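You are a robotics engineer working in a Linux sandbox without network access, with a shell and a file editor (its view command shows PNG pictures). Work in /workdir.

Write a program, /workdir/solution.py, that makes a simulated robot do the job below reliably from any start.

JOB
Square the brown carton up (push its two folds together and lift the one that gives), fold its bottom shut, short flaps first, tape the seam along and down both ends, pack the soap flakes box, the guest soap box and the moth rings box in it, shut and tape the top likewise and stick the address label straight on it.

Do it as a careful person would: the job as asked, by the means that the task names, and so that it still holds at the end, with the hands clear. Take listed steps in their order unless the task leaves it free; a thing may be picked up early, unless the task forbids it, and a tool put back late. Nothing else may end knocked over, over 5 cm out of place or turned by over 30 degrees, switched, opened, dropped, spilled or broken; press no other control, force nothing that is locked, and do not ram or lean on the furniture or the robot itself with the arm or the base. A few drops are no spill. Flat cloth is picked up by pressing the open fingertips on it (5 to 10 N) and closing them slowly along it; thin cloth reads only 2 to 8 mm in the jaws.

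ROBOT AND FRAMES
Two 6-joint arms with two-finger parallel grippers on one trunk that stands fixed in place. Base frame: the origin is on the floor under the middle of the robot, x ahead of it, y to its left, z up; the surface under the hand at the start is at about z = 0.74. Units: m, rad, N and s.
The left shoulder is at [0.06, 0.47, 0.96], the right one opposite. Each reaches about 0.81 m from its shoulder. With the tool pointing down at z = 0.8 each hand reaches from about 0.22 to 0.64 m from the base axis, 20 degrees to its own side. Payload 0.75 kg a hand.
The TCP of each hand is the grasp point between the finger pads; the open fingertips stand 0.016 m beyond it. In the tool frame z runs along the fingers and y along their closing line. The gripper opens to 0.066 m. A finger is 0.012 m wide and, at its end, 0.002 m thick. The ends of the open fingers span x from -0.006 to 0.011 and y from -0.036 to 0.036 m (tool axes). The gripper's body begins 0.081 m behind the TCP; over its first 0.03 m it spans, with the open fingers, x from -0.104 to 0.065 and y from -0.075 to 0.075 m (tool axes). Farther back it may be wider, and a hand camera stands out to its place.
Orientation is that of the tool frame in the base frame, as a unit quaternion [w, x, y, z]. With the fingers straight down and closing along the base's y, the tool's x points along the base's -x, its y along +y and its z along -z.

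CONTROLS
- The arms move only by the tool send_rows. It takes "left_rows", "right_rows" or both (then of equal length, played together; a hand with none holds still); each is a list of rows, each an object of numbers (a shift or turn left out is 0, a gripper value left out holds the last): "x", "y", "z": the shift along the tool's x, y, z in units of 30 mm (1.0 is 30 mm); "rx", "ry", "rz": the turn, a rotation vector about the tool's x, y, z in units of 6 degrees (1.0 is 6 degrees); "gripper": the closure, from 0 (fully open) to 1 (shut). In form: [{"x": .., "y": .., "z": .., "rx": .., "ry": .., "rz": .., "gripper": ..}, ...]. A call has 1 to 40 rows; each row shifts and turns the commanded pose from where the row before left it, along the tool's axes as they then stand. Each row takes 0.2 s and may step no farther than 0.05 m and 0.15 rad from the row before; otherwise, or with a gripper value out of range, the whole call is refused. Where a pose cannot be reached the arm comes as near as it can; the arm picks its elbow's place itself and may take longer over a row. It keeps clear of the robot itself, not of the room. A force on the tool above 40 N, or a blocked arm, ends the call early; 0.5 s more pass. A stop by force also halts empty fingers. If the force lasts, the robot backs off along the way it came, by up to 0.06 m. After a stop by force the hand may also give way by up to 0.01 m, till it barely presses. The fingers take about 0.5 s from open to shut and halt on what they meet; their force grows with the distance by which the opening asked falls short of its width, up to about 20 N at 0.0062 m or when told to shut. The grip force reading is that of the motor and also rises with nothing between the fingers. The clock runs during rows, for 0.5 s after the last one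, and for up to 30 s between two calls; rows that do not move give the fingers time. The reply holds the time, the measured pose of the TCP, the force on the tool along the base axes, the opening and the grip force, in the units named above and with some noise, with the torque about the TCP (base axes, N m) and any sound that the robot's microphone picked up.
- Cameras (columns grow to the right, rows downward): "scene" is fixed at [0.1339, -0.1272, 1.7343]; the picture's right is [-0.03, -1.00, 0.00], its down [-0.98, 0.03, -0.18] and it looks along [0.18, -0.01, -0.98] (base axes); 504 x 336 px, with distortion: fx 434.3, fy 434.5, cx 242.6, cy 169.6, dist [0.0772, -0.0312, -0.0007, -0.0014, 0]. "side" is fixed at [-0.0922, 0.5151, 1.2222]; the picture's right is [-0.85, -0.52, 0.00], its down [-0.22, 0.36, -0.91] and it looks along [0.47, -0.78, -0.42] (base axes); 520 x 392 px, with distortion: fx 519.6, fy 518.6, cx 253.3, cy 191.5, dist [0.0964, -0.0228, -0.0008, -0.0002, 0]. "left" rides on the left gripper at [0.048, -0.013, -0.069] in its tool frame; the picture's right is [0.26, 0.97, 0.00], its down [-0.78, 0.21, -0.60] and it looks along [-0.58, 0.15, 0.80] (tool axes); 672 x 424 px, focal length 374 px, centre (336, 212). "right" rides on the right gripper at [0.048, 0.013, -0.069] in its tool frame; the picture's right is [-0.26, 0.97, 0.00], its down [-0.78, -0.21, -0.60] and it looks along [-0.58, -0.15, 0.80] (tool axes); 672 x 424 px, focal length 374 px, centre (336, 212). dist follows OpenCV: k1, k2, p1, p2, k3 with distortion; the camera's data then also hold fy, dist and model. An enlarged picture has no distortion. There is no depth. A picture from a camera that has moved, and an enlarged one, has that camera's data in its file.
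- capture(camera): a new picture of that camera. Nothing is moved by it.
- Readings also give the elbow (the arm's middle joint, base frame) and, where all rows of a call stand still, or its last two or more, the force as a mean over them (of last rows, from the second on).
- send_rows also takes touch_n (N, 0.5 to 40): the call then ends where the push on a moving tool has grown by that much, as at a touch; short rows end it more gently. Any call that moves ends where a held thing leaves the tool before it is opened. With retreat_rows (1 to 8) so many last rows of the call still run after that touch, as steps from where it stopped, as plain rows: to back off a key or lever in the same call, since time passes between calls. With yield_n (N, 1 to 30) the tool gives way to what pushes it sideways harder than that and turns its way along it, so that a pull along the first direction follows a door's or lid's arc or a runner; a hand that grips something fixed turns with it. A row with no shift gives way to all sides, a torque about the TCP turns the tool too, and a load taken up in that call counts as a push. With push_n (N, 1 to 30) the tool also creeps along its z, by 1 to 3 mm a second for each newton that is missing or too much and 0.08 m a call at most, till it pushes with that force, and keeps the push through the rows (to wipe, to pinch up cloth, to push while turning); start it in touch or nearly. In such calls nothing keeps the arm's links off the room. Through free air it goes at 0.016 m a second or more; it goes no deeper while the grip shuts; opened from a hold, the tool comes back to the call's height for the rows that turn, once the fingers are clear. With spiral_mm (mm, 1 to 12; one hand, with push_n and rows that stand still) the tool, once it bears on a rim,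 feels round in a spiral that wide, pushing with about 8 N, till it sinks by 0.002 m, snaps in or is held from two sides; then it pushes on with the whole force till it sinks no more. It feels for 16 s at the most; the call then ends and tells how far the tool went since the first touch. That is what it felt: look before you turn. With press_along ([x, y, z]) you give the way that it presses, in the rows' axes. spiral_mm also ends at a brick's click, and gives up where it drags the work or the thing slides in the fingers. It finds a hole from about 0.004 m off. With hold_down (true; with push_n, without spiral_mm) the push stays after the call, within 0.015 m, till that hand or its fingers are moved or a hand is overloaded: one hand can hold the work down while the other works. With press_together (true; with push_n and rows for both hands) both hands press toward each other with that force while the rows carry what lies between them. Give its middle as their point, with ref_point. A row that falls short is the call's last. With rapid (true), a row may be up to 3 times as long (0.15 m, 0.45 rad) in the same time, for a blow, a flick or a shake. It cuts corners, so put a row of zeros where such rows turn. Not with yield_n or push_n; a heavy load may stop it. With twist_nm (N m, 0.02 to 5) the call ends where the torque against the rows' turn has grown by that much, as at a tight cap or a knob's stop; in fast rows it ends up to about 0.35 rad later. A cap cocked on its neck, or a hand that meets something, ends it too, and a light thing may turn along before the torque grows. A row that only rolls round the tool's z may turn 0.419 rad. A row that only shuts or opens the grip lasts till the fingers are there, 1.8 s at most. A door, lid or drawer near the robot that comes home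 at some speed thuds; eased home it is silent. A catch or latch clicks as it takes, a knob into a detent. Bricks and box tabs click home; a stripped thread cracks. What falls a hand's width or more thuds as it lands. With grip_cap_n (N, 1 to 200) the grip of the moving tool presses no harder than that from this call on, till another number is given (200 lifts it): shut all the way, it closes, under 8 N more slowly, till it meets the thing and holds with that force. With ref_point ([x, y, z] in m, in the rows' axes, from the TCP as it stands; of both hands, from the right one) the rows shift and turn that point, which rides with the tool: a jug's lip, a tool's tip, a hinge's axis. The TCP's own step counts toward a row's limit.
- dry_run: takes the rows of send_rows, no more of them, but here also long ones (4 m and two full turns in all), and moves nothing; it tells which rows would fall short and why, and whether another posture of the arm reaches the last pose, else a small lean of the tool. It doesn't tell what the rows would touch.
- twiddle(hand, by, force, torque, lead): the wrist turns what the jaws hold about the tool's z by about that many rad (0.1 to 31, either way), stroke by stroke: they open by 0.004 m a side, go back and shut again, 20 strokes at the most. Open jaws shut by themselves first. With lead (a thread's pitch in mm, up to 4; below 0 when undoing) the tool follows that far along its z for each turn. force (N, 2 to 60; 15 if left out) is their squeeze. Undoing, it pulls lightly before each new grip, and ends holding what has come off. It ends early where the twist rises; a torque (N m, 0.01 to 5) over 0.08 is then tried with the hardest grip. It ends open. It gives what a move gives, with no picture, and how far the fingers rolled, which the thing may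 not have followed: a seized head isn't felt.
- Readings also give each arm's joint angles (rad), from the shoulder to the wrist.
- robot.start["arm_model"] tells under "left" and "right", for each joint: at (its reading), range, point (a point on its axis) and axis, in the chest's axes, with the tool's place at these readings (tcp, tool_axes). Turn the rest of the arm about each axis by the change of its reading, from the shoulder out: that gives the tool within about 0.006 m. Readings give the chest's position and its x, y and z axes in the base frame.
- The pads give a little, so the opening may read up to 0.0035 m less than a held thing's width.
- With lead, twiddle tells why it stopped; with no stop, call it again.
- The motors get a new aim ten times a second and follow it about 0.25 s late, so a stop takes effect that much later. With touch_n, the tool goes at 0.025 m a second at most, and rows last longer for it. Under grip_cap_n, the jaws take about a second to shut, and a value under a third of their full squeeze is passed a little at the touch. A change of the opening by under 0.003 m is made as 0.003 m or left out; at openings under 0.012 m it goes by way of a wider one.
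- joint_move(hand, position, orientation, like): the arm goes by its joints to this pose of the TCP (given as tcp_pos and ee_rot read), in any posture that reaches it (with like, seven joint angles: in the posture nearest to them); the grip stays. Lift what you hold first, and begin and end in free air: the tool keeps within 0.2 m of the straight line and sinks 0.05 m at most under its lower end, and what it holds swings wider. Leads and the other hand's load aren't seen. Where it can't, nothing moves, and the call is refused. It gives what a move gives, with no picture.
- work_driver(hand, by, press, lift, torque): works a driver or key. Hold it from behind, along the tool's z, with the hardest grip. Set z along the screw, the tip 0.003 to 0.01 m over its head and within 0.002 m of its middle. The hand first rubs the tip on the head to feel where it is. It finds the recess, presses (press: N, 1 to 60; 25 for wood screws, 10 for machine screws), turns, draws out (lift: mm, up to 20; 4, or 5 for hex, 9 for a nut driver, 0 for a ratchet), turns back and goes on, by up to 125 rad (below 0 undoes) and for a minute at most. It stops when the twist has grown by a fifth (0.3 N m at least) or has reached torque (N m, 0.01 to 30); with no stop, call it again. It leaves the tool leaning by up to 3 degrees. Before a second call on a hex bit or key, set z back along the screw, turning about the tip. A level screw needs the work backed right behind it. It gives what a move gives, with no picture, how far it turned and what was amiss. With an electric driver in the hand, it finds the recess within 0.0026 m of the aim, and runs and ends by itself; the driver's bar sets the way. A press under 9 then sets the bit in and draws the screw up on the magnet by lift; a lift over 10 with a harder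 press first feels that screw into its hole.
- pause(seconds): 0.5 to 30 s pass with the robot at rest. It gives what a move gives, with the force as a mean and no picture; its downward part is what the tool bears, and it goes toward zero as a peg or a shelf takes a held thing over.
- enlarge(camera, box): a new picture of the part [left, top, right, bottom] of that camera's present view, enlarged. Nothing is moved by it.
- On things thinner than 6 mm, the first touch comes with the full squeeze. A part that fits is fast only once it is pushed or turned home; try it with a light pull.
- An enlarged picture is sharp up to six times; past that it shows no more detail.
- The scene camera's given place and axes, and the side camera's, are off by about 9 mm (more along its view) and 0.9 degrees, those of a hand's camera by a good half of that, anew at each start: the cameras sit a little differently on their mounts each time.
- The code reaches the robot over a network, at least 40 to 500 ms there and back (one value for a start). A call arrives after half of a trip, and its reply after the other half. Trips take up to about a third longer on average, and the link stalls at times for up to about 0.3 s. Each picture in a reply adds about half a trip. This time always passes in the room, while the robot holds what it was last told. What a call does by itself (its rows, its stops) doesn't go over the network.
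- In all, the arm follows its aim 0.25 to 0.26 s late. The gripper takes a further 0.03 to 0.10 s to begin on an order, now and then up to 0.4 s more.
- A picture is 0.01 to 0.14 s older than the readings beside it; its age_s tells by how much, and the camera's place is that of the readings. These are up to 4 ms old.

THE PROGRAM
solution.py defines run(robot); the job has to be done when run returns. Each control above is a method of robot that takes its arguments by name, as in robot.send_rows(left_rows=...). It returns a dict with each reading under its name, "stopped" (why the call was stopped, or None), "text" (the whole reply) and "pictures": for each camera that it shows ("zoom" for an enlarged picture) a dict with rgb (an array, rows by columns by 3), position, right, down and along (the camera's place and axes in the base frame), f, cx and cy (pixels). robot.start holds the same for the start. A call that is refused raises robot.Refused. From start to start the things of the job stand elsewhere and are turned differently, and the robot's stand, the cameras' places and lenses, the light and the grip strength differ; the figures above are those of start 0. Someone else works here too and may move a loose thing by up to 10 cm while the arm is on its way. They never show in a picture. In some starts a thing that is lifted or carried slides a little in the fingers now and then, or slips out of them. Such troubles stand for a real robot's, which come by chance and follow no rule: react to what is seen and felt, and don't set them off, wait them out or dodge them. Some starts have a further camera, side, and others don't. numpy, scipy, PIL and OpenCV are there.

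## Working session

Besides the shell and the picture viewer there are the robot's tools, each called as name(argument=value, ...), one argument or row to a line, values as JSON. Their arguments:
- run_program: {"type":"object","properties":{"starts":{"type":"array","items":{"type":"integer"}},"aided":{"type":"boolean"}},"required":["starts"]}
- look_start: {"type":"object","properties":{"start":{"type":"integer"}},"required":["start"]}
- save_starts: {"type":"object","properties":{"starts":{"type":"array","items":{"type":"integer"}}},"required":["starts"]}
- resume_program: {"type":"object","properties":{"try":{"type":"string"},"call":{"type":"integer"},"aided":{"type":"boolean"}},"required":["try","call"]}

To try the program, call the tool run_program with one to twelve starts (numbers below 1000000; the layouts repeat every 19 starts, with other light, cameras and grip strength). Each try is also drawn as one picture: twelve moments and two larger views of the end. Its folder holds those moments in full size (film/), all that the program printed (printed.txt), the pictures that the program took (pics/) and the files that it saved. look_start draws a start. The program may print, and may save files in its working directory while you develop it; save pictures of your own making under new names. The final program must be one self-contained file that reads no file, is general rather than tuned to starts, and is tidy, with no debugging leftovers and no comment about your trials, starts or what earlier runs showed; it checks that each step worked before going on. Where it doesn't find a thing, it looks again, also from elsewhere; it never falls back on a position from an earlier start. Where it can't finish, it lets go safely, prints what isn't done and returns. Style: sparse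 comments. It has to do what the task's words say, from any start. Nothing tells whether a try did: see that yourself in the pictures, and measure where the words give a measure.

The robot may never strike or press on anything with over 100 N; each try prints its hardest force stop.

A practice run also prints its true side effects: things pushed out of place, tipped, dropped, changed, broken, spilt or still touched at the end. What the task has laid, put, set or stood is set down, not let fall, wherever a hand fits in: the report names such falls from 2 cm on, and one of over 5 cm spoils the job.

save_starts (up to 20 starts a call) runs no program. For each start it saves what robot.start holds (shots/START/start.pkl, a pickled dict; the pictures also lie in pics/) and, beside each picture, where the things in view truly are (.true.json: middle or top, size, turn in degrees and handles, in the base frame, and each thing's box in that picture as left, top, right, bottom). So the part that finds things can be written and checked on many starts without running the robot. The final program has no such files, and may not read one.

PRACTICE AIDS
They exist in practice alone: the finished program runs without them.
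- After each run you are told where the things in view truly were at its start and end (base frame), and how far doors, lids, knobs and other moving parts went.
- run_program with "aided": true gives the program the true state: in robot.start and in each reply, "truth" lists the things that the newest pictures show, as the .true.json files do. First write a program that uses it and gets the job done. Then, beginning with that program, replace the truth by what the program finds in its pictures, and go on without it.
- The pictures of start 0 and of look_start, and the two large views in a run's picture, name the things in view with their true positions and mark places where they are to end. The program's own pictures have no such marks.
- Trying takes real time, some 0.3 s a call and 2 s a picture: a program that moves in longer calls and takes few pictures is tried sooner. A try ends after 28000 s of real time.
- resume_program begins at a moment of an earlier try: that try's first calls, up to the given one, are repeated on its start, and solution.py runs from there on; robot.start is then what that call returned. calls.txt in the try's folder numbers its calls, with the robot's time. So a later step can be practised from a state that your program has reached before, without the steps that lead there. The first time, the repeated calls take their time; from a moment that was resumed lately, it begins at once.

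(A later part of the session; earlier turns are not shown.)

run_program(
  starts=[64,65,67,68,69,70,71,72,73,74],
  aided=true,
)

```text
start 64: the program ran to its end; ended at 1439 s after 814 calls; force stops 0; side effects: none; picture: runs/094_start64/film.png
truly, at the start (base frame, m): brown carton middle [0.422, -0.251, 0.742], turned -97.0 degrees; soap flakes box middle [0.399, -0.053, 0.77], turned 38.0 degrees; brown carton inside top [0.38, -0.246, 0.818], turned -97.0 degrees; guest soap box middle [0.402, 0.087, 0.76], turned -6.0 degrees; moth rings box middle [0.301, 0.048, 0.771], turned 85.0 degrees; address label middle [0.536, 0.014, 0.815], turned -71.0 degrees; label feeder middle [0.561, 0.022, 0.777], turned -71.0 degrees; brown carton back wall middle [0.404, -0.399, 0.751], turned to 178.0 degrees (shut 90.0, open 0.0); brown carton back top flap middle [0.49, -0.41, 0.751], turned to 0.0 degrees (shut 90.0, open 0.0); carton leaflet middle [0.66, -0.299, 0.873], turned -99.0 degrees; brown carton left bottom flap middle [0.344, -0.211, 0.748], turned to 0.0 degrees (shut 90.0, open 0.0); brown carton back bottom flap middle [0.319, -0.389, 0.751], turned to 0.0 degrees (shut 90.0, open 0.0); brown carton front top flap middle [0.508, -0.261, 0.742], turned to 0.0 degrees (shut 90.0, open 0.0); brown carton right bottom flap middle [0.319, -0.42, 0.744], turned to -0.0 degrees (shut 90.0, open 0.0); brown carton left wall middle [0.426, -0.221, 0.748], turned to 2.0 degrees (shut 90.0, open 0.0); brown carton left top flap middle [0.508, -0.231, 0.748], turned to 0.0 degrees (shut 90.0, open 0.0)
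truly, at the end (base frame, m): brown carton middle [0.381, -0.224, 0.79], turned -91.0 degrees; soap flakes box middle [0.314, -0.265, 0.777], turned -91.0 degrees; brown carton inside top [0.304, -0.222, 0.748], turned -91.0 degrees; guest soap box middle [0.277, -0.188, 0.767], turned -92.0 degrees; moth rings box middle [0.346, -0.193, 0.778], turned -92.0 degrees; address label middle [0.274, -0.22, 0.84], turned 179.0 degrees; brown carton right top flap middle [0.301, -0.294, 0.834], turned to 89.9 degrees (shut 90.0, open 0.0); red tape gun middle [0.384, -0.641, 0.769], turned -13.0 degrees; brown carton right wall middle [0.302, -0.332, 0.79], turned to 87.4 degrees (shut 90.0, open 0.0)
truly, parts that move: brown carton back wall turns from 90 (shut) to 0 (open) degrees: 178 at the start, 88.1 to 178 on the way, 92.6 at the end; brown carton back top flap turns from 90 (shut) to 0 (open) degrees: 0 at the start, -46.4 to 90.3 on the way, 90.2 at the end; brown carton left bottom flap turns from 90 (shut) to 0 (open) degrees: 0 at the start, 0 to 95.1 on the way, 89.7 at the end; brown carton back bottom flap turns from 90 (shut) to 0 (open) degrees: 0 at the start, -5.1 to 90.3 on the way, 90 at the end; brown carton front top flap turns from 90 (shut) to 0 (open) degrees: 0 at the start, -48.8 to 90.3 on the way, 90.2 at the end; brown carton right bottom flap turns from 90 (shut) to 0 (open) degrees: -0 at the start, -0 to 95.3 on the way, 89.7 at the end; brown carton left wall turns from 90 (shut) to 0 (open) degrees: 2 at the start, 2 to 91.9 on the way, 87.4 at the end; brown carton left top flap turns from 90 (shut) to 0 (open) degrees: 0 at the start, -53.1 to 90 on the way, 89.9 at the end
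finished | call 814 real 1752

start 65: the program ran to its end; ended at 521 s after 238 calls; force stops 0; side effects: none; picture: runs/094_start65/film.png
truly, at the start (base frame, m): brown carton middle [0.39, -0.2, 0.742], turned -90.0 degrees; soap flakes box middle [0.393, 0.028, 0.77], turned -172.0 degrees; brown carton inside top [0.348, -0.2, 0.818], turned -90.0 degrees; guest soap box middle [0.339, 0.153, 0.76], turned 6.0 degrees; moth rings box middle [0.275, 0.06, 0.771], turned -90.0 degrees; address label middle [0.494, 0.06, 0.815], turned -90.0 degrees; brown carton back wall middle [0.39, -0.35, 0.751], turned to 178.0 degrees (shut 90.0, open 0.0); brown carton back bottom flap middle [0.304, -0.35, 0.751], turned to 0.0 degrees (shut 90.0, open 0.0); brown carton back top flap middle [0.477, -0.35, 0.751], turned to 0.0 degrees (shut 90.0, open 0.0); brown carton left wall middle [0.39, -0.17, 0.748], turned to 2.0 degrees (shut 90.0, open 0.0); brown carton front bottom flap middle [0.304, -0.2, 0.742], turned to 0.0 degrees (shut 90.0, open 0.0); brown carton left bottom flap middle [0.308, -0.17, 0.748], turned to 0.0 degrees (shut 90.0, open 0.0); brown carton front top flap middle [0.477, -0.2, 0.742], turned to 0.0 degrees (shut 90.0, open 0.0); brown carton left top flap middle [0.473, -0.17, 0.748], turned to 0.0 degrees (shut 90.0, open 0.0); label feeder middle [0.52, 0.06, 0.777], turned -90.0 degrees; carton leaflet middle [0.655, -0.24, 0.873], turned -90.0 degrees
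truly, at the end (base frame, m): brown carton middle [0.39, -0.2, 0.742], turned -90.0 degrees; soap flakes box middle [0.393, 0.028, 0.77], turned -172.0 degrees; brown carton inside top [0.348, -0.2, 0.818], turned -90.0 degrees; guest soap box middle [0.292, 0.333, 0.76], turned -1.0 degrees; moth rings box middle [0.445, 0.305, 0.771], turned -90.0 degrees; address label middle [0.494, 0.06, 0.815], turned -90.0 degrees; red tape gun middle [0.4, -0.57, 0.769], turned 0.0 degrees; brown carton left wall middle [0.39, -0.17, 0.748], turned to 2.0 degrees (shut 90.0, open 0.0); brown carton right wall middle [0.39, -0.38, 0.744], turned to 2.0 degrees (shut 90.0, open 0.0); brown carton back wall middle [0.39, -0.35, 0.751], turned to 178.0 degrees (shut 90.0, open 0.0); brown carton left top flap middle [0.473, -0.17, 0.748], turned to 0.0 degrees (shut 90.0, open 0.0); brown carton left bottom flap middle [0.308, -0.17, 0.748], turned to 0.0 degrees (shut 90.0, open 0.0); brown carton right bottom flap middle [0.308, -0.38, 0.744], turned to -0.0 degrees (shut 90.0, open 0.0); brown carton right top flap middle [0.473, -0.38, 0.744], turned to -0.0 degrees (shut 90.0, open 0.0); brown carton back bottom flap middle [0.304, -0.35, 0.751], turned to 0.0 degrees (shut 90.0, open 0.0); brown carton back top flap middle [0.477, -0.35, 0.751], turned to 0.0 degrees (shut 90.0, open 0.0)
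truly, parts that move: brown carton back wall turns from 90 (shut) to 0 (open) degrees: 178 at the start, 178 to 178 on the way, 178 at the end; brown carton back bottom flap turns from 90 (shut) to 0 (open) degrees: 0 at the start, 0 to 0 on the way, 0 at the end; brown carton back top flap turns from 90 (shut) to 0 (open) degrees: 0 at the start, 0 to 0 on the way, 0 at the end; brown carton left wall turns from 90 (shut) to 0 (open) degrees: 2 at the start, 2 to 2 on the way, 2 at the end; brown carton front bottom flap turns from 90 (shut) to 0 (open) degrees: 0 at the start, 0 to 0 on the way, 0 at the end; brown carton left bottom flap turns from 90 (shut) to 0 (open) degrees: 0 at the start, 0 to 0 on the way, 0 at the end; brown carton front top flap turns from 90 (shut) to 0 (open) degrees: 0 at the start, 0 to 0 on the way, 0 at the end; brown carton left top flap turns from 90 (shut) to 0 (open) degrees: 0 at the start, 0 to 0 on the way, 0 at the end
130 to park_box no room for the left hand to work; trying again
158 to park_box no room for the left hand to work; trying again
183 to park_box no room for the left hand to work; trying again
208 to park_box no room for the left hand to work; trying again
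233 to park_box no room for the left hand to work
1 stand the boxes aside: Trouble('it failed five times') | call 238 real 551

start 67: the program ran to its end; ended at 1965 s after 926 calls; force stops 0; side effects: none; picture: runs/094_start67/film.png
truly, at the start (base frame, m): brown carton middle [0.423, -0.125, 0.742], turned -118.0 degrees; soap flakes box middle [0.401, 0.093, 0.77], turned -168.0 degrees; brown carton inside top [0.386, -0.105, 0.818], turned -118.0 degrees; guest soap box middle [0.402, 0.199, 0.76], turned -47.0 degrees; moth rings box middle [0.302, 0.177, 0.771], turned 36.0 degrees; address label middle [0.517, 0.182, 0.815], turned -98.0 degrees; brown carton front bottom flap middle [0.347, -0.085, 0.742], turned to 0.0 degrees (shut 90.0, open 0.0); brown carton back bottom flap middle [0.277, -0.217, 0.751], turned to 0.0 degrees (shut 90.0, open 0.0); brown carton left bottom flap middle [0.364, -0.06, 0.748], turned to 0.0 degrees (shut 90.0, open 0.0); brown carton back wall middle [0.354, -0.257, 0.751], turned to 178.0 degrees (shut 90.0, open 0.0); brown carton left wall middle [0.437, -0.098, 0.748], turned to 2.0 degrees (shut 90.0, open 0.0); brown carton right bottom flap middle [0.267, -0.246, 0.744], turned to -0.0 degrees (shut 90.0, open 0.0); brown carton left top flap middle [0.51, -0.136, 0.748], turned to 0.0 degrees (shut 90.0, open 0.0); brown carton front top flap middle [0.5, -0.165, 0.742], turned to 0.0 degrees (shut 90.0, open 0.0); brown carton back top flap middle [0.43, -0.297, 0.751], turned to 0.0 degrees (shut 90.0, open 0.0); label feeder middle [0.543, 0.179, 0.777], turned -98.0 degrees
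truly, at the end (base frame, m): brown carton middle [0.434, -0.148, 0.79], turned -89.0 degrees; soap flakes box middle [0.371, -0.188, 0.777], turned 91.0 degrees; brown carton inside top [0.357, -0.149, 0.748], turned -89.0 degrees; guest soap box middle [0.328, -0.113, 0.767], turned -89.0 degrees; moth rings box middle [0.4, -0.114, 0.778], turned -88.0 degrees; address label middle [0.326, -0.145, 0.84], turned -179.0 degrees; red tape gun middle [0.391, -0.497, 0.769], turned -19.0 degrees
truly, parts that move: brown carton front bottom flap turns from 90 (shut) to 0 (open) degrees: 0 at the start, -5.8 to 90.4 on the way, 90 at the end; brown carton back bottom flap turns from 90 (shut) to 0 (open) degrees: 0 at the start, -5.2 to 90.3 on the way, 90 at the end; brown carton left bottom flap turns from 90 (shut) to 0 (open) degrees: 0 at the start, 0 to 94.1 on the way, 89.7 at the end; brown carton back wall turns from 90 (shut) to 0 (open) degrees: 178 at the start, 88 to 178 on the way, 90.5 at the end; brown carton left wall turns from 90 (shut) to 0 (open) degrees: 2 at the start, 2 to 92 on the way, 89.5 at the end; brown carton right bottom flap turns from 90 (shut) to 0 (open) degrees: -0 at the start, -0 to 94 on the way, 89.7 at the end; brown carton left top flap turns from 90 (shut) to 0 (open) degrees: 0 at the start, -53.7 to 92.1 on the way, 89.9 at the end; brown carton front top flap turns from 90 (shut) to 0 (open) degrees: 0 at the start, -48.7 to 90.3 on the way, 90.2 at the end
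608 pack_box.around the guest soap box is not in the hand; trying again
finished | call 926 real 2164

start 68: the program ran to its end; ended at 2253 s after 1341 calls; force stops 0; side effects: none; picture: runs/094_start68/film.png
truly, at the start (base frame, m): brown carton middle [0.468, 0.016, 0.742], turned -83.0 degrees; soap flakes box middle [0.45, 0.187, 0.77], turned -127.0 degrees; brown carton inside top [0.426, 0.011, 0.818], turned -83.0 degrees; guest soap box middle [0.391, 0.293, 0.76], turned 154.0 degrees; moth rings box middle [0.321, 0.185, 0.771], turned -93.0 degrees; address label middle [0.608, 0.225, 0.815], turned -94.0 degrees; brown carton back bottom flap middle [0.4, -0.143, 0.751], turned to 0.0 degrees (shut 90.0, open 0.0); brown carton front bottom flap middle [0.382, 0.006, 0.742], turned to 0.0 degrees (shut 90.0, open 0.0); brown carton left bottom flap middle [0.383, 0.036, 0.748], turned to 0.0 degrees (shut 90.0, open 0.0); brown carton right bottom flap middle [0.407, -0.172, 0.744], turned to -0.0 degrees (shut 90.0, open 0.0); brown carton back wall middle [0.486, -0.133, 0.751], turned to 178.0 degrees (shut 90.0, open 0.0); brown carton left wall middle [0.465, 0.046, 0.748], turned to 2.0 degrees (shut 90.0, open 0.0); brown carton right wall middle [0.489, -0.163, 0.744], turned to 2.0 degrees (shut 90.0, open 0.0); brown carton back top flap middle [0.572, -0.123, 0.751], turned to 0.0 degrees (shut 90.0, open 0.0); brown carton front top flap middle [0.554, 0.026, 0.742], turned to 0.0 degrees (shut 90.0, open 0.0); brown carton left top flap middle [0.547, 0.056, 0.748], turned to 0.0 degrees (shut 90.0, open 0.0)
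truly, at the end (base frame, m): brown carton middle [0.43, -0.115, 0.79], turned -91.0 degrees; soap flakes box middle [0.365, -0.153, 0.777], turned -90.0 degrees; brown carton inside top [0.353, -0.113, 0.748], turned -91.0 degrees; guest soap box middle [0.327, -0.075, 0.767], turned 89.0 degrees; moth rings box middle [0.399, -0.08, 0.778], turned 89.0 degrees; address label middle [0.326, -0.108, 0.84], turned 180.0 degrees
truly, parts that move: brown carton back bottom flap turns from 90 (shut) to 0 (open) degrees: 0 at the start, -6.8 to 90.3 on the way, 90 at the end; brown carton front bottom flap turns from 90 (shut) to 0 (open) degrees: 0 at the start, -6.9 to 90.3 on the way, 90 at the end; brown carton left bottom flap turns from 90 (shut) to 0 (open) degrees: 0 at the start, 0 to 90 on the way, 89.7 at the end; brown carton right bottom flap turns from 90 (shut) to 0 (open) degrees: -0 at the start, -0 to 93.4 on the way, 89.7 at the end; brown carton back wall turns from 90 (shut) to 0 (open) degrees: 178 at the start, 89.3 to 178 on the way, 90.6 at the end; brown carton left wall turns from 90 (shut) to 0 (open) degrees: 2 at the start, 2 to 90.7 on the way, 89.4 at the end; brown carton right wall turns from 90 (shut) to 0 (open) degrees: 2 at the start, 2 to 90.7 on the way, 89.4 at the end; brown carton back top flap turns from 90 (shut) to 0 (open) degrees: 0 at the start, -45.9 to 90.3 on the way, 90.2 at the end
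359 to tape_right no room for the right hand to work; trying again
517 to watch tape is missing on the right; trying again
654 to watch tape is missing on the right and left; trying again
1062 to pinch_long the left flap is not held down; trying again
finished | call 1341 real 2682

start 69: the program ran to its end; ended at 1535 s after 820 calls; force stops 0; side effects: none; picture: runs/094_start69/film.png
truly, at the start (base frame, m): brown carton middle [0.477, -0.18, 0.742], turned -82.0 degrees; soap flakes box middle [0.41, 0.114, 0.77], turned -94.0 degrees; brown carton inside top [0.435, -0.186, 0.818], turned -82.0 degrees; guest soap box middle [0.448, 0.23, 0.76], turned -92.0 degrees; moth rings box middle [0.322, 0.152, 0.771], turned -96.0 degrees; address label middle [0.553, 0.154, 0.815], turned -76.0 degrees; brown carton left bottom flap middle [0.391, -0.161, 0.748], turned to 0.0 degrees (shut 90.0, open 0.0); brown carton front bottom flap middle [0.391, -0.192, 0.742], turned to 0.0 degrees (shut 90.0, open 0.0); brown carton back bottom flap middle [0.413, -0.34, 0.751], turned to 0.0 degrees (shut 90.0, open 0.0); brown carton left wall middle [0.472, -0.15, 0.748], turned to 2.0 degrees (shut 90.0, open 0.0); brown carton back wall middle [0.498, -0.328, 0.751], turned to 178.0 degrees (shut 90.0, open 0.0); brown carton right bottom flap middle [0.421, -0.369, 0.744], turned to -0.0 degrees (shut 90.0, open 0.0); brown carton right wall middle [0.502, -0.358, 0.744], turned to 2.0 degrees (shut 90.0, open 0.0); brown carton left top flap middle [0.554, -0.138, 0.748], turned to 0.0 degrees (shut 90.0, open 0.0); brown carton front top flap middle [0.562, -0.167, 0.742], turned to 0.0 degrees (shut 90.0, open 0.0); brown carton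 back top flap middle [0.583, -0.316, 0.751], turned to 0.0 degrees (shut 90.0, open 0.0)
truly, at the end (base frame, m): brown carton middle [0.436, -0.152, 0.79], turned -91.0 degrees; soap flakes box middle [0.374, -0.193, 0.777], turned -90.0 degrees; brown carton inside top [0.36, -0.151, 0.748], turned -91.0 degrees; guest soap box middle [0.334, -0.115, 0.767], turned -90.0 degrees; moth rings box middle [0.404, -0.119, 0.778], turned 89.0 degrees; address label middle [0.334, -0.149, 0.84], turned 179.0 degrees
truly, parts that move: brown carton left bottom flap turns from 90 (shut) to 0 (open) degrees: 0 at the start, 0 to 92.4 on the way, 89.7 at the end; brown carton front bottom flap turns from 90 (shut) to 0 (open) degrees: 0 at the start, -3.3 to 90.4 on the way, 90 at the end; brown carton back bottom flap turns from 90 (shut) to 0 (open) degrees: 0 at the start, -1.4 to 90.1 on the way, 90 at the end; brown carton left wall turns from 90 (shut) to 0 (open) degrees: 2 at the start, 2 to 91.4 on the way, 88.6 at the end; brown carton back wall turns from 90 (shut) to 0 (open) degrees: 178 at the start, 88.6 to 178 on the way, 91.4 at the end; brown carton right bottom flap turns from 90 (shut) to 0 (open) degrees: -0 at the start, -0 to 92.2 on the way, 89.7 at the end; brown carton right wall turns from 90 (shut) to 0 (open) degrees: 2 at the start, 2 to 91.4 on the way, 88.6 at the end; brown carton left top flap turns from 90 (shut) to 0 (open) degrees: 0 at the start, -54.8 to 90 on the way, 89.9 at the end
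finished | call 820 real 1811

start 70: the program ran to its end; ended at 1357 s after 795 calls; force stops 0; side effects: none; picture: runs/094_start70/film.png
truly, at the start (base frame, m): brown carton middle [0.403, -0.29, 0.742], turned -105.0 degrees; soap flakes box middle [0.413, -0.044, 0.77], turned -66.0 degrees; brown carton inside top [0.362, -0.279, 0.818], turned -105.0 degrees; guest soap box middle [0.41, 0.059, 0.76], turned 78.0 degrees; moth rings box middle [0.275, 0.005, 0.771], turned -74.0 degrees; address label middle [0.549, 0.026, 0.815], turned -94.0 degrees; brown carton left wall middle [0.41, -0.261, 0.748], turned to 2.0 degrees (shut 90.0, open 0.0); brown carton back wall middle [0.364, -0.435, 0.751], turned to 178.0 degrees (shut 90.0, open 0.0); brown carton front bottom flap middle [0.319, -0.268, 0.742], turned to 0.0 degrees (shut 90.0, open 0.0); brown carton left bottom flap middle [0.331, -0.24, 0.748], turned to 0.0 degrees (shut 90.0, open 0.0); brown carton back bottom flap middle [0.28, -0.413, 0.751], turned to 0.0 degrees (shut 90.0, open 0.0); brown carton front top flap middle [0.486, -0.312, 0.742], turned to 0.0 degrees (shut 90.0, open 0.0); brown carton left top flap middle [0.49, -0.282, 0.748], turned to 0.0 degrees (shut 90.0, open 0.0); brown carton back top flap middle [0.447, -0.457, 0.751], turned to 0.0 degrees (shut 90.0, open 0.0); label feeder middle [0.575, 0.025, 0.777], turned -94.0 degrees; carton leaflet middle [0.661, -0.286, 0.873], turned -86.0 degrees
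truly, at the end (base frame, m): brown carton middle [0.436, -0.15, 0.79], turned -91.0 degrees; soap flakes box middle [0.372, -0.195, 0.777], turned -91.0 degrees; brown carton inside top [0.36, -0.149, 0.748], turned -91.0 degrees; guest soap box middle [0.33, -0.117, 0.767], turned -90.0 degrees; moth rings box middle [0.402, -0.124, 0.778], turned -90.0 degrees; address label middle [0.328, -0.148, 0.84], turned 179.0 degrees; red tape gun middle [0.406, -0.647, 0.769], turned -21.0 degrees
truly, parts that move: brown carton left wall turns from 90 (shut) to 0 (open) degrees: 2 at the start, 2 to 93.7 on the way, 87.4 at the end; brown carton back wall turns from 90 (shut) to 0 (open) degrees: 178 at the start, 86.3 to 178 on the way, 92.6 at the end; brown carton front bottom flap turns from 90 (shut) to 0 (open) degrees: 0 at the start, -5.6 to 90.4 on the way, 90 at the end; brown carton left bottom flap turns from 90 (shut) to 0 (open) degrees: 0 at the start, 0 to 92.1 on the way, 89.7 at the end; brown carton back bottom flap turns from 90 (shut) to 0 (open) degrees: 0 at the start, -4.8 to 90.2 on the way, 90 at the end; brown carton front top flap turns from 90 (shut) to 0 (open) degrees: 0 at the start, -48.2 to 90.3 on the way, 90.1 at the end; brown carton left top flap turns from 90 (shut) to 0 (open) degrees: 0 at the start, -53.3 to 90 on the way, 89.9 at the end; brown carton back top flap turns from 90 (shut) to 0 (open) degrees: 0 at the start, -44.1 to 90.3 on the way, 90.2 at the end
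finished | call 795 real 1709

start 71: the program ran to its end; ended at 1404 s after 793 calls; force stops 0; side effects: none; picture: runs/094_start71/film.png
truly, at the start (base frame, m): brown carton middle [0.402, -0.058, 0.742], turned -70.0 degrees; soap flakes box middle [0.449, 0.158, 0.77], turned -108.0 degrees; brown carton inside top [0.363, -0.072, 0.818], turned -70.0 degrees; guest soap box middle [0.413, 0.255, 0.76], turned -88.0 degrees; moth rings box middle [0.32, 0.122, 0.771], turned -101.0 degrees; address label middle [0.552, 0.153, 0.815], turned -93.0 degrees; brown carton left bottom flap middle [0.314, -0.058, 0.748], turned to 0.0 degrees (shut 90.0, open 0.0); brown carton front bottom flap middle [0.321, -0.087, 0.742], turned to 0.0 degrees (shut 90.0, open 0.0); brown carton left wall middle [0.392, -0.029, 0.748], turned to 2.0 degrees (shut 90.0, open 0.0); brown carton back bottom flap middle [0.373, -0.228, 0.751], turned to 0.0 degrees (shut 90.0, open 0.0); brown carton left top flap middle [0.469, -0.001, 0.748], turned to 0.0 degrees (shut 90.0, open 0.0); brown carton back wall middle [0.454, -0.198, 0.751], turned to 178.0 degrees (shut 90.0, open 0.0); brown carton front top flap middle [0.483, -0.028, 0.742], turned to 0.0 degrees (shut 90.0, open 0.0); brown carton right bottom flap middle [0.387, -0.255, 0.744], turned to -0.0 degrees (shut 90.0, open 0.0); brown carton right wall middle [0.464, -0.227, 0.744], turned to 2.0 degrees (shut 90.0, open 0.0); brown carton back top flap middle [0.535, -0.169, 0.751], turned to 0.0 degrees (shut 90.0, open 0.0)
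truly, at the end (base frame, m): brown carton middle [0.428, -0.154, 0.79], turned -90.0 degrees; soap flakes box middle [0.364, -0.194, 0.777], turned -90.0 degrees; brown carton inside top [0.352, -0.154, 0.748], turned -90.0 degrees; guest soap box middle [0.322, -0.119, 0.767], turned -90.0 degrees; moth rings box middle [0.392, -0.12, 0.778], turned 90.0 degrees; address label middle [0.32, -0.151, 0.84], turned 179.0 degrees
truly, parts that move: brown carton left bottom flap turns from 90 (shut) to 0 (open) degrees: 0 at the start, 0 to 93.8 on the way, 89.7 at the end; brown carton front bottom flap turns from 90 (shut) to 0 (open) degrees: 0 at the start, -5.7 to 90.4 on the way, 90 at the end; brown carton left wall turns from 90 (shut) to 0 (open) degrees: 2 at the start, 2 to 91.5 on the way, 89.5 at the end; brown carton back bottom flap turns from 90 (shut) to 0 (open) degrees: 0 at the start, -5.2 to 90.3 on the way, 90 at the end; brown carton left top flap turns from 90 (shut) to 0 (open) degrees: 0 at the start, -54.9 to 90 on the way, 89.9 at the end; brown carton back wall turns from 90 (shut) to 0 (open) degrees: 178 at the start, 88.6 to 178 on the way, 90.5 at the end; brown carton front top flap turns from 90 (shut) to 0 (open) degrees: 0 at the start, -47.3 to 90.3 on the way, 90.2 at the end; brown carton right bottom flap turns from 90 (shut) to 0 (open) degrees: -0 at the start, -0 to 94 on the way, 89.7 at the end
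finished | call 793 real 1702

start 72: the program did not end by itself; ended at 376 s after 167 calls; force stops 0; side effects: none; picture: runs/094_start72/film.png
truly, at the start (base frame, m): brown carton middle [0.433, -0.082, 0.742], turned -91.0 degrees; soap flakes box middle [0.406, 0.098, 0.77], turned -177.0 degrees; brown carton inside top [0.391, -0.082, 0.818], turned -91.0 degrees; guest soap box middle [0.454, 0.224, 0.76], turned -83.0 degrees; moth rings box middle [0.334, 0.135, 0.771], turned -84.0 degrees; address label middle [0.548, 0.181, 0.815], turned -94.0 degrees; brown carton front bottom flap middle [0.346, -0.081, 0.742], turned to 0.0 degrees (shut 90.0, open 0.0); brown carton left bottom flap middle [0.351, -0.051, 0.748], turned to 0.0 degrees (shut 90.0, open 0.0); brown carton back bottom flap middle [0.345, -0.231, 0.751], turned to 0.0 degrees (shut 90.0, open 0.0); brown carton left wall middle [0.433, -0.052, 0.748], turned to 2.0 degrees (shut 90.0, open 0.0); brown carton back wall middle [0.431, -0.232, 0.751], turned to 178.0 degrees (shut 90.0, open 0.0); brown carton right bottom flap middle [0.349, -0.262, 0.744], turned to -0.0 degrees (shut 90.0, open 0.0); brown carton left top flap middle [0.516, -0.053, 0.748], turned to 0.0 degrees (shut 90.0, open 0.0); brown carton front top flap middle [0.519, -0.083, 0.742], turned to 0.0 degrees (shut 90.0, open 0.0); brown carton back top flap middle [0.518, -0.233, 0.751], turned to 0.0 degrees (shut 90.0, open 0.0); label feeder middle [0.574, 0.179, 0.777], turned -94.0 degrees
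truly, at the end (base frame, m): brown carton middle [0.433, -0.082, 0.742], turned -91.0 degrees; soap flakes box middle [0.406, 0.098, 0.77], turned -177.0 degrees; brown carton inside top [0.391, -0.082, 0.818], turned -91.0 degrees; guest soap box middle [0.454, 0.224, 0.76], turned -83.0 degrees; moth rings box middle [0.334, 0.135, 0.771], turned -84.0 degrees; address label middle [0.548, 0.181, 0.815], turned -94.0 degrees
truly, parts that move: brown carton front bottom flap turns from 90 (shut) to 0 (open) degrees: 0 at the start, 0 to 0 on the way, 0 at the end; brown carton left bottom flap turns from 90 (shut) to 0 (open) degrees: 0 at the start, 0 to 0 on the way, 0 at the end; brown carton back bottom flap turns from 90 (shut) to 0 (open) degrees: 0 at the start, 0 to 0 on the way, 0 at the end; brown carton left wall turns from 90 (shut) to 0 (open) degrees: 2 at the start, 2 to 2 on the way, 2 at the end; brown carton back wall turns from 90 (shut) to 0 (open) degrees: 178 at the start, 178 to 178 on the way, 178 at the end; brown carton right bottom flap turns from 90 (shut) to 0 (open) degrees: -0 at the start, -0 to -0 on the way, -0 at the end; brown carton left top flap turns from 90 (shut) to 0 (open) degrees: 0 at the start, 0 to 0 on the way, 0 at the end; brown carton front top flap turns from 90 (shut) to 0 (open) degrees: 0 at the start, 0 to 0 on the way, 0 at the end

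start 73: the program ran to its end; ended at 1680 s after 865 calls; force stops 0; side effects: none; picture: runs/094_start73/film.png
truly, at the start (base frame, m): brown carton middle [0.338, -0.134, 0.742], turned -62.0 degrees; soap flakes box middle [0.405, 0.045, 0.77], turned -86.0 degrees; brown carton inside top [0.3, -0.154, 0.818], turned -62.0 degrees; guest soap box middle [0.361, 0.152, 0.76], turned -41.0 degrees; moth rings box middle [0.307, 0.061, 0.771], turned -90.0 degrees; address label middle [0.524, 0.064, 0.815], turned -90.0 degrees; brown carton back wall middle [0.407, -0.267, 0.751], turned to 178.0 degrees (shut 90.0, open 0.0); brown carton back bottom flap middle [0.33, -0.307, 0.751], turned to 0.0 degrees (shut 90.0, open 0.0); brown carton left wall middle [0.324, -0.107, 0.748], turned to 2.0 degrees (shut 90.0, open 0.0); brown carton right wall middle [0.421, -0.294, 0.744], turned to 2.0 degrees (shut 90.0, open 0.0); brown carton back top flap middle [0.483, -0.227, 0.751], turned to 0.0 degrees (shut 90.0, open 0.0); brown carton front bottom flap middle [0.261, -0.174, 0.742], turned to 0.0 degrees (shut 90.0, open 0.0); brown carton left bottom flap middle [0.251, -0.145, 0.748], turned to 0.0 degrees (shut 90.0, open 0.0); brown carton right bottom flap middle [0.348, -0.332, 0.744], turned to -0.0 degrees (shut 90.0, open 0.0); brown carton front top flap middle [0.414, -0.094, 0.742], turned to 0.0 degrees (shut 90.0, open 0.0); brown carton left top flap middle [0.397, -0.069, 0.748], turned to 0.0 degrees (shut 90.0, open 0.0)
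truly, at the end (base frame, m): brown carton middle [0.43, -0.163, 0.79], turned -94.0 degrees; soap flakes box middle [0.363, -0.199, 0.777], turned -93.0 degrees; brown carton inside top [0.353, -0.158, 0.748], turned -94.0 degrees; guest soap box middle [0.327, -0.121, 0.767], turned -93.0 degrees; moth rings box middle [0.398, -0.126, 0.778], turned 177.0 degrees; address label middle [0.323, -0.151, 0.84], turned 176.0 degrees
truly, parts that move: brown carton back wall turns from 90 (shut) to 0 (open) degrees: 178 at the start, 89.3 to 178 on the way, 90.4 at the end; brown carton back bottom flap turns from 90 (shut) to 0 (open) degrees: 0 at the start, -5.1 to 90.3 on the way, 90 at the end; brown carton left wall turns from 90 (shut) to 0 (open) degrees: 2 at the start, 2 to 90.7 on the way, 89.6 at the end; brown carton right wall turns from 90 (shut) to 0 (open) degrees: 2 at the start, 2 to 90.7 on the way, 89.6 at the end; brown carton back top flap turns from 90 (shut) to 0 (open) degrees: 0 at the start, -46.1 to 90.3 on the way, 90.3 at the end; brown carton front bottom flap turns from 90 (shut) to 0 (open) degrees: 0 at the start, -5.5 to 90.4 on the way, 90 at the end; brown carton left bottom flap turns from 90 (shut) to 0 (open) degrees: 0 at the start, 0 to 93.6 on the way, 89.7 at the end; brown carton right bottom flap turns from 90 (shut) to 0 (open) degrees: -0 at the start, -0 to 94.2 on the way, 89.7 at the end
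548 to pack_box the moth rings box has moved; trying again
finished | call 865 real 1968

start 74: the program ran to its end; ended at 1694 s after 814 calls; force stops 0; side effects: none; picture: runs/094_start74/film.png
truly, at the start (base frame, m): brown carton middle [0.341, -0.102, 0.742], turned -102.0 degrees; soap flakes box middle [0.35, 0.148, 0.77], turned -5.0 degrees; brown carton inside top [0.299, -0.094, 0.818], turned -102.0 degrees; guest soap box middle [0.362, 0.255, 0.76], turned -18.0 degrees; moth rings box middle [0.226, 0.187, 0.771], turned -10.0 degrees; address label middle [0.471, 0.153, 0.815], turned -75.0 degrees; brown carton left wall middle [0.347, -0.073, 0.748], turned to 2.0 degrees (shut 90.0, open 0.0); label feeder middle [0.496, 0.159, 0.777], turned -75.0 degrees; brown carton left bottom flap middle [0.266, -0.056, 0.748], turned to 0.0 degrees (shut 90.0, open 0.0); brown carton back wall middle [0.311, -0.249, 0.751], turned to 178.0 degrees (shut 90.0, open 0.0); brown carton front bottom flap middle [0.256, -0.085, 0.742], turned to 0.0 degrees (shut 90.0, open 0.0); brown carton left top flap middle [0.428, -0.089, 0.748], turned to 0.0 degrees (shut 90.0, open 0.0); brown carton front top flap middle [0.425, -0.119, 0.742], turned to 0.0 degrees (shut 90.0, open 0.0); brown carton back bottom flap middle [0.226, -0.232, 0.751], turned to 0.0 degrees (shut 90.0, open 0.0); brown carton back top flap middle [0.395, -0.266, 0.751], turned to 0.0 degrees (shut 90.0, open 0.0); carton leaflet middle [0.61, -0.166, 0.873], turned -89.0 degrees
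truly, at the end (base frame, m): brown carton middle [0.439, -0.164, 0.79], turned -93.0 degrees; soap flakes box middle [0.374, -0.202, 0.777], turned 88.0 degrees; brown carton inside top [0.363, -0.16, 0.748], turned -93.0 degrees; guest soap box middle [0.337, -0.124, 0.767], turned 88.0 degrees; moth rings box middle [0.408, -0.128, 0.778], turned -91.0 degrees; address label middle [0.334, -0.153, 0.84], turned 178.0 degrees; red tape gun middle [0.391, -0.512, 0.769], turned -24.0 degrees
truly, parts that move: brown carton left wall turns from 90 (shut) to 0 (open) degrees: 2 at the start, 2 to 92.5 on the way, 89.5 at the end; brown carton left bottom flap turns from 90 (shut) to 0 (open) degrees: 0 at the start, 0 to 94.9 on the way, 89.7 at the end; brown carton back wall turns from 90 (shut) to 0 (open) degrees: 178 at the start, 87.5 to 178 on the way, 90.5 at the end; brown carton front bottom flap turns from 90 (shut) to 0 (open) degrees: 0 at the start, -2.7 to 90.4 on the way, 90 at the end; brown carton left top flap turns from 90 (shut) to 0 (open) degrees: 0 at the start, -53.6 to 90 on the way, 89.9 at the end; brown carton front top flap turns from 90 (shut) to 0 (open) degrees: 0 at the start, -47.8 to 90.3 on the way, 90.2 at the end; brown carton back bottom flap turns from 90 (shut) to 0 (open) degrees: 0 at the start, -1.3 to 90.3 on the way, 90 at the end; brown carton back top flap turns from 90 (shut) to 0 (open) degrees: 0 at the start, -46.4 to 90.3 on the way, 90.2 at the end
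98 park_box.near the guest soap box is not to be seen; trying again
finished | call 814 real 2006
```

```bash
cd /workdir && export OMP_NUM_THREADS=1; cat runs/094_start72/printed.txt | tail; cut -c1-200 runs/094_start72/log.txt | grep -v '^[0-9]*    ' | tail -20;  tail -8 runs/094_start72/log.txt | cut -c1-200; tail -4 runs/094_start72/calls.txt | cut -c1-200; ls runs/094_start72 runs/094_start72/pics | tr '\n' ' ' | cut -c1-1800
```

```text
0 STEP 0 find the things clock 0 real 0
145     send_ L[1, 1, 2] w66.0
148     send_ L[8, -2, -3] w66.0
151     send_ L[6, -2, -1] w66.0
154     send_ L[0, -1, 4] w66.0
157     send_ L[-7, 6, -4] w66.0
160     send_ L[2, -9, -2] w66.0
161     send_ L[2, -5, -3] w66.0
164     send_ L[3, 1, -3] w66.0
164 356.2 s send_rows
165 375.1 s pause
166 375.3 s capture
167 375.8 s capture
runs/094_start72: calls.txt film film.png log.txt pics printed.txt solution.py state0.pkl  runs/094_start72/pics: 000_left.json 000_left.png 000_right.json 000_right.png 000_scene.json 000_scene.png 000_side.json 000_side.png 006_zoom.json 006_zoom.png 007_zoom.json 007_zoom.png 008_zoom.json 008_zoom.png 010_zoom.json 010_zoom.png 011_zoom.json 011_zoom.png 012_zoom.json 012_zoom.png 013_zoom.json 013_zoom.png 014_zoom.json 014_zoom.png 018_right.json 018_right.png 021_right.json 021_right.png 025_right.json 025_right.png 029_right.json 029_right.png 033_right.json 033_right.png 038_right.json 038_right.png 042_right.json 042_right.png 046_right.json 046_right.png 049_right.json 049_right.png 053_right.json 053_right.png 058_right.json 058_right.png 063_left.json 063_left.png 067_left.json 067_left.png 071_left.json 071_left.png 075_left.json 075_left.png 078_left.json 078_left.png 082_left.json 082_left.png 085_left.json 085_left.png 089_left.json 089_left.png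 093_left.json 093_left.png 097_left.json 097_left.png 102_left.json 102_left.png 108_right.json 108_right.png 111_right.json 111_right.png 115_right.json 115_right.png 118_right.json 118_right.png 122_right.json 122_right.png 127_right.json 127_right.png 132_left.json 132_left.png 135_left.json 135_left.png 139_left.json 139_left.png 144_left.json 144_left.png 147_left.json 147_left.png 150_left.json 150_left.png 156_right.json 156_right.png 159_right.json 159_right.png 163_right.json 163_right.png 166_right.json 166_right.png 169_right.json 169_right.png 174_right.json 174_right.png 180_left.json 180_left.png 183_left.json 183_left.png 186_left.json 186_left.png 189_left.json 189_left.png 193_left.json 193_left.png 197_left.json 197_left.png 202_left.json 202_left.png 203_right.json 203_right.png 
```

```bash
cd /workdir && export OMP_NUM_THREADS=1 && python /tmp/t7.py $(ls runs | grep '^094' | grep -v 'start65\|start72') 2>&1 | cut -c1-200; grep -v '^[0-9]*    ' runs/094_start68/log.txt | awk '($1>=300 && $1<=760)' | grep -v 'READY watch\|READY show\|READY lay\|LOOK.* tape gun' | cut -c1-190
```

```text
ok   64 B 405 11 z17 s-5 g33 p(31,7,-35 l6 w23.0 r1) w(36,10,-7 l9 w23.0 r1) e(45,2,17 l15 w22.7 r0) l(38,3,9 l16 w22.7 r1) mv [45. -9.] -4 w 87.4
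ok   64 T 705 6 z16 s-5 g33 p(29,6,-34 l1 w22.7 r1) w(30,5,-6 l5 w23.0 r3ss) e(48,5,17 l15 w22.4 r1) l(43,9,18 l16 w22.1 r0) mv [ 1. -1.] -0 w 87.4
ok   67 B 463 11 z15 s7 g33 p(33,12,-38 l5 w22.9 r1) w(36,12,-8 l9 w22.9 r2) e(46,6,14 l14 w21.8 r0) l(45,6,14 l16 w21.6 r1) mv [ 8. -4.] -2 w 89.8
ok   67 T 828 9 z18 s7 g33 p(28,8,-37 l4 w22.9 r1) w(28,5,-7 l8 w22.9 r2) e(49,4,13 l14 w22.1 r1) l(44,7,13 l16 w21.6 r0) mv [ 4. -2.] -1 w 89.5
ok   68 B 487 13 z14 s-2 g20 p(29,7,-35 l8 w23.1 r1) w(36,9,-5 l12 w23.1 r1) e(50,5,14 l14 w21.9 r1) l(47,9,14 l16 w21.9 r1) mv [ 6. -3.] -2 w 89.8
ok   68 B 862 13 z15 s-3 g22 p(34,8,-33 l8 w23.1 r1) w(42,10,-1 l12 w23.1 r1) e(53,7,13 l14 w21.9 r0) l(49,9,10 l15 w21.9 r1) mv [ 5. -4.] -2 w 89.7
ok   68 T 1230 11 z15 s-2 g21 p(27,6,-34 l6 w23.1 r1) w(29,4,-6 l10 w23.7 r1) e(49,5,15 l14 w21.9 r1) l(45,9,16 l16 w21.9 r1) mv [-3. -2.] -0 w 89.4
ok   69 B 406 13 z19 s1 g23 p(32,8,-37 l8 w23.1 r1) w(34,7,-12 l11 w23.3 r2) e(49,6,15 l14 w21.8 r1) l(47,8,15 l16 w21.8 r0) mv [-0. -1.] -0 w 88.9
ok   69 T 721 6 z20 s-3 g23 p(28,7,-33 l1 w23.1 r1) w(30,5,-5 l5 w23.3 r1) e(50,5,12 l14 w21.8 r0) l(45,9,12 l15 w21.8 r1) mv [-1. -1.] -0 w 88.6
ok   70 B 400 11 z21 s-6 g26 p(30,5,-36 l6 w22.9 r1) w(34,7,-1 l10 w22.9 r1) e(48,2,12 l14 w21.7 r0) l(44,4,12 l15 w21.7 r1) mv [-0. -2.] -0 w 87.4
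ok   70 T 696 6 z23 s-7 g26 p(29,5,-39 l0 w23.2 r1) w(31,7,-2 l5 w23.2 r1) e(48,5,13 l14 w21.7 r1) l(44,8,13 l15 w21.7 r1) mv [-1. -1.] -0 w 87.4
ok   71 B 370 13 z15 s1 g33 p(32,9,-37 l8 w22.8 r1) w(32,10,-11 l11 w22.8 r2) e(45,7,13 l14 w21.6 r2) l(44,8,13 l16 w21.6 r0) mv [ 5. -4.] -2 w 89.8
ok   71 T 694 6 z15 s-1 g33 p(26,8,-34 l1 w22.8 r1) w(32,7,-5 l5 w22.8 r2) e(48,6,14 l14 w21.6 r1) l(43,11,14 l16 w21.6 r0) mv [ 3. -4.] -2 w 89.5
ok   73 B 387 13 z14 s-2 g25 p(33,11,-37 l7 w23.1 r1) w(34,11,-9 l11 w23.1 r1) e(50,7,14 l14 w21.8 r1) l(46,9,14 l16 w21.8 r1) mv [ 4. -4.] -2 w 89.9
ok   73 T 764 6 z15 s-2 g25 p(28,8,-35 l1 w23.1 r1) w(34,8,-7 l5 w23.1 r1) e(48,6,14 l14 w21.8 r0) l(45,9,13 l16 w21.8 r1) mv [ 5. -4.] -2 w 89.6
ok   74 B 406 13 z16 s1 g33 p(32,9,-36 l8 w22.9 r1) w(35,10,-9 l11 w22.9 r1) e(46,4,13 l14 w22.7 r0) l(41,4,6 l16 w22.7 r1) mv [ 3. -5.] -2 w 89.8
ok   74 T 716 9 z15 s0 g33 p(27,8,-32 l4 w22.9 r1) w(32,7,-5 l8 w22.9 r1) e(48,4,15 l14 w21.6 r0) l(44,7,15 l16 w21.6 r1) mv [ 3. -3.] -2 w 89.6
313 LOOK#24 carton 349,-140,-84.0 w89 n52 r88 f42 l88 -> 350,-143,-85.2 w89 n52 r86 f41 l88 share 0.94 slr | T [0.267, -0.15, 0.864] -85.0 t90 w89/89 F51 R87 B41 L87
315 READY carry left {'twist': -18, 'tilt': 7, 'sign': 1} 15 carry right {'twist': -18, 'tilt': 7, 'sign': 1} 15
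319 LOOK#25 carton 350,-143,-85.2 w89 n52 r86 f41 l88 -> 350,-143,-85.2 w89 n52 r82 f41 l86 share 0.94 slr | T [0.267, -0.15, 0.864] -85.0 t90 w89/89 F51 R87 B41 L87
332 LOOK#26 carton 349,-140,-84.0 w89 n52 r86 f41 l88 -> 347,-143,-84.4 w90 n50 r82 f41 l83 share 0.94 slr | T [0.264, -0.151, 0.864] -85.0 t90 w90/90 F50 R87 B41 L87
333 READY take_gun right {} 15
349 GUN#29 -0.9,0.0,15.0 swing -4.4 share 0.54 | T (array([ 3., -3.,  2.]), -4.9)
351 READY hold_end left {'sign': 1} 15
354 LOOK#30 carton 347,-143,-84.4 w90 n50 r82 f41 l83 -> 346,-141,-84.3 w90 n50 r81 f41 l84 share 0.96 sl | T [0.264, -0.151, 0.864] -85.0 t90 w90/90 F50 R87 B41 L87
359 LOOK#31 carton 346,-141,-84.3 w90 n89 r90 f89 l90 -> 345,-143,-84.6 w90 n88 r89 f88 l89 share 0.91 sl | T [0.262, -0.152, 0.864] -85.0 t90 w90/90 F90 R90 B89 L90
359 READY tape_right right {} -10
359 NOTE to tape_right no room for the right hand to work; trying again
378 LOOK#32 carton 344,-131,-82.9 w90 n88 r88 f89 l89 -> 344,-131,-82.9 w90 n88 r86 f90 l88 share 0.69 s | T [0.262, -0.142, 0.864] -83.0 t90 w?/90 F? R87 B? L?
382 LOOK#33 carton 344,-131,-82.9 w90 n88 r86 f90 l88 -> 344,-133,-82.9 w90 n83 r84 f92 l87 share 0.78 sl | T [0.262, -0.142, 0.864] -83.0 t90 w90/90 F52 R87 B47 L87
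382 RECOVERED cart 344,-132,-82.9 w90 n52 r85 f47 l86 T [0.262, -0.142, 0.864] -83.0 t90 w90/90 F52 R87 B47 L87; labe 613,228,-93.4 T -; tape 491,-518,25.2 T [0.343, -0.536, 1.088] -78.0 t89
388 GUN#34 -0.9,0.0,14.0 swing -3.4 share 0.68 | T (array([ 4., -3.,  2.]), -3.9)
394 GUN#35 -0.9,0.0,13.0 swing -4.3 share 0.55 | T (array([ 4., -2.,  1.]), -3.8)
405 READY carry left {'twist': -18, 'tilt': 7, 'sign': 1} 15 carry right {'twist': -18, 'tilt': 7, 'sign': 1} 15
409 LOOK#37 carton 344,-132,-82.9 w90 n52 r85 f47 l86 -> 345,-131,-82.9 w90 n52 r83 f47 l82 share 0.94 slr | T [0.262, -0.142, 0.864] -83.0 t90 w90/90 F52 R87 B47 L87
423 LOOK#38 carton 349,-140,-84.0 w90 n52 r85 f47 l86 -> 349,-142,-84.7 w90 n51 r82 f46 l81 share 0.95 slr | T [0.267, -0.15, 0.864] -85.0 t90 w90/90 F50 R87 B47 L87
424 READY take_gun right {} 15
440 GUN#41 -0.7,0.0,15.0 swing -2.3 share 0.55 | T (array([ 4., -3.,  1.]), -3.0)
441 READY hold_end left {'sign': 1} 15
445 LOOK#42 carton 349,-142,-84.7 w90 n51 r82 f46 l81 -> 348,-141,-84.7 w90 n51 r80 f46 l84 share 0.94 slr | T [0.267, -0.15, 0.864] -85.0 t90 w90/90 F50 R87 B47 L87
451 LOOK#43 carton 348,-141,-84.7 w90 n89 r90 f89 l90 -> 348,-142,-84.7 w90 n88 r90 f89 l89 share 0.80 slr | T [0.266, -0.15, 0.864] -85.0 t90 w90/? F90 R90 B90 L90
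452 READY tape_right right {} -6
471 LOOK#44 carton 348,-142,-84.7 w90 n88 r90 f89 l89 -> 349,-139,-84.1 w90 n89 r90 f89 l87 share 0.93 slr | T [0.267, -0.15, 0.864] -84.0 t90 w90/90 F90 R90 B90 L90
477 GUN#45 -0.9,0.0,14.0 swing -1.9 share 0.54 | T (array([ 5., -2.,  0.]), -1.9)
478 READY hold_edge left {'sign': -1} 6
482 LOOK#46 carton 349,-139,-84.1 w90 n89 r90 f89 l87 -> 348,-140,-84.2 w90 n89 r91 f90 l90 share 0.82 slr | T [0.267, -0.15, 0.864] -84.0 t90 w90/90 F90 R90 B90 L90
485 READY tape_left right {'lean': 13} 2
497 LOOK#47 carton 348,-140,-84.2 w90 n89 r91 f90 l90 -> 346,-146,-86.3 w90 n87 r91 f89 l90 share 0.87 slr | T [0.264, -0.154, 0.864] -86.0 t90 w90/90 F90 R90 B90 L90
502 GUN#48 -0.4,0.0,15.5 swing -0.1 share 0.60 | T (array([ 3., -3.,  6.]), -2.3)
517 LOOK#50 carton 346,-146,-86.3 w90 n87 r91 f89 l90 -> 346,-148,-86.2 w90 n91 r92 f90 l89 share 0.93 slr | T [0.264, -0.154, 0.864] -86.0 t90 w90/90 F90 R90 B90 L90
517 NOTE to watch tape is missing on the right; trying again
539 LOOK#51 carton 346,-148,-86.0 w90 n92 r92 f89 l89 -> 347,-148,-86.2 w89 n93 r90 f89 l89 share 0.85 s | T [0.264, -0.154, 0.864] -86.0 t90 w?/90 F? R90 B? L?
545 LOOK#52 carton 347,-148,-86.2 w89 n93 r90 f89 l89 -> 346,-147,-86.2 w90 n91 r90 f90 l88 share 0.93 slr | T [0.264, -0.154, 0.864] -86.0 t90 w90/90 F90 R90 B90 L90
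545 RECOVERED cart 346,-147,-86.1 w90 n95 r84 f90 l88 T [0.264, -0.154, 0.864] -86.0 t90 w90/90 F90 R90 B90 L90; labe 613,228,-93.4 T -; tape 496,-519,25.5 T -; soap 479,424,-89.8 T [0.476, 
548 READY carry left {'twist': -18, 'tilt': 7, 'sign': 1} 15 carry right {'twist': -18, 'tilt': 7, 'sign': 1} 15
552 LOOK#53 carton 346,-147,-86.1 w90 n95 r84 f90 l88 -> 347,-147,-86.1 w89 n90 r84 f90 l89 share 0.92 slr | T [0.264, -0.154, 0.864] -86.0 t90 w90/90 F90 R90 B90 L90
566 LOOK#54 carton 349,-140,-84.0 w90 n95 r84 f90 l88 -> 348,-143,-84.8 w90 n92 r85 f90 l88 share 0.93 slr | T [0.265, -0.151, 0.864] -85.0 t90 w90/90 F90 R90 B90 L90
568 READY carry left {'twist': -18, 'tilt': 7, 'sign': 1} 15 carry right {'twist': -18, 'tilt': 7, 'sign': 1} 15
572 LOOK#55 carton 348,-143,-84.8 w90 n92 r85 f90 l88 -> 348,-142,-84.7 w90 n90 r83 f90 l89 share 0.94 slr | T [0.265, -0.151, 0.864] -85.0 t90 w90/90 F90 R90 B90 L90
585 LOOK#56 carton 349,-140,-84.0 w90 n92 r85 f90 l88 -> 349,-143,-84.2 w89 n90 r84 f90 l87 share 0.94 slr | T [0.267, -0.152, 0.864] -85.0 t90 w90/90 F90 R90 B90 L90
586 READY take_gun right {} 15
602 GUN#59 -1.1,0.0,15.0 swing -4.3 share 0.52 | T (array([ 5., -2.,  0.]), -3.8)
604 READY hold_end left {'sign': 1} 15
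607 LOOK#60 carton 349,-143,-84.2 w89 n90 r84 f90 l87 -> 350,-141,-84.1 w90 n89 r83 f89 l87 share 0.88 sl | T [0.267, -0.152, 0.864] -85.0 t90 w90/90 F90 R90 B90 L90
612 LOOK#61 carton 350,-141,-84.1 w90 n89 r90 f89 l90 -> 350,-146,-83.8 w89 n88 r90 f89 l90 share 0.86 sl | T [0.268, -0.155, 0.864] -84.0 t90 w90/90 F90 R90 B90 L90
613 READY tape_right right {} -6
632 LOOK#62 carton 350,-146,-83.8 w89 n88 r90 f89 l90 -> 351,-144,-83.9 w90 n89 r89 f88 l90 share 0.88 slr | T [0.268, -0.155, 0.864] -84.0 t90 w90/90 F90 R90 B90 L90
638 GUN#63 -0.6,0.0,14.0 swing -2.8 share 0.48 | T (array([ 5., -2.,  0.]), -2.9)
654 LOOK#65 carton 351,-144,-83.9 w90 n89 r89 f88 l90 -> 349,-145,-84.1 w90 n94 r91 f89 l90 share 0.92 slr | T [0.268, -0.155, 0.864] -84.0 t90 w90/90 F90 R90 B90 L90
654 NOTE to watch tape is missing on the right and left; trying again
676 LOOK#66 carton 349,-146,-84.0 w90 n94 r91 f90 l91 -> 349,-146,-84.0 w89 n93 r90 f87 l91 share 0.86 s | T [0.268, -0.155, 0.864] -84.0 t90 w?/90 F? R90 B? L?
682 LOOK#67 carton 349,-146,-84.0 w89 n93 r90 f87 l91 -> 349,-145,-84.2 w90 n91 r91 f89 l91 share 0.92 slr | T [0.268, -0.155, 0.864] -84.0 t90 w90/90 F90 R90 B90 L90
682 RECOVERED cart 349,-145,-84.1 w90 n91 r84 f89 l90 T [0.268, -0.155, 0.864] -84.0 t90 w90/90 F90 R90 B90 L90; labe 613,228,-93.4 T -; tape 501,-519,26.2 T -; soap 479,425,-89.6 T [0.476, 
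685 READY carry left {'twist': -18, 'tilt': 7, 'sign': 1} 15 carry right {'twist': -18, 'tilt': 7, 'sign': 1} 15
689 LOOK#68 carton 349,-145,-84.1 w90 n91 r84 f89 l90 -> 350,-146,-84.0 w90 n91 r83 f90 l91 share 0.93 slr | T [0.268, -0.155, 0.864] -84.0 t90 w90/90 F90 R90 B90 L90
703 LOOK#69 carton 349,-140,-84.0 w90 n91 r84 f89 l90 -> 349,-143,-85.2 w90 n90 r84 f90 l90 share 0.94 slr | T [0.267, -0.151, 0.864] -86.0 t90 w90/90 F90 R90 B90 L90
705 READY carry left {'twist': -18, 'tilt': 7, 'sign': 1} 15 carry right {'twist': -18, 'tilt': 7, 'sign': 1} 15
709 LOOK#70 carton 349,-143,-85.2 w90 n90 r84 f90 l90 -> 349,-143,-85.1 w90 n89 r84 f90 l90 share 0.92 slr | T [0.267, -0.151, 0.864] -86.0 t90 w90/90 F90 R90 B90 L90
723 LOOK#71 carton 349,-140,-84.0 w90 n90 r84 f90 l90 -> 348,-144,-84.6 w90 n90 r83 f90 l90 share 0.94 slr | T [0.266, -0.152, 0.864] -85.0 t90 w90/90 F90 R90 B90 L90
724 READY take_gun right {} 15
740 GUN#74 -0.3,0.0,15.0 swing 0.0 share 0.51 | T (array([ 6., -2., -1.]), -2.8)
741 READY hold_end left {'sign': 1} 15
745 LOOK#75 carton 348,-144,-84.6 w90 n90 r83 f90 l90 -> 348,-143,-84.6 w90 n89 r82 f89 l92 share 0.85 slr | T [0.266, -0.152, 0.864] -85.0 t90 w90/90 F90 R90 B90 L90
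751 LOOK#76 carton 348,-143,-84.6 w90 n89 r90 f89 l90 -> 349,-148,-84.2 w89 n88 r91 f89 l90 share 0.80 slr | T [0.268, -0.156, 0.864] -85.0 t90 w90/? F90 R90 B90 L90
752 READY tape_right right {} -3
```

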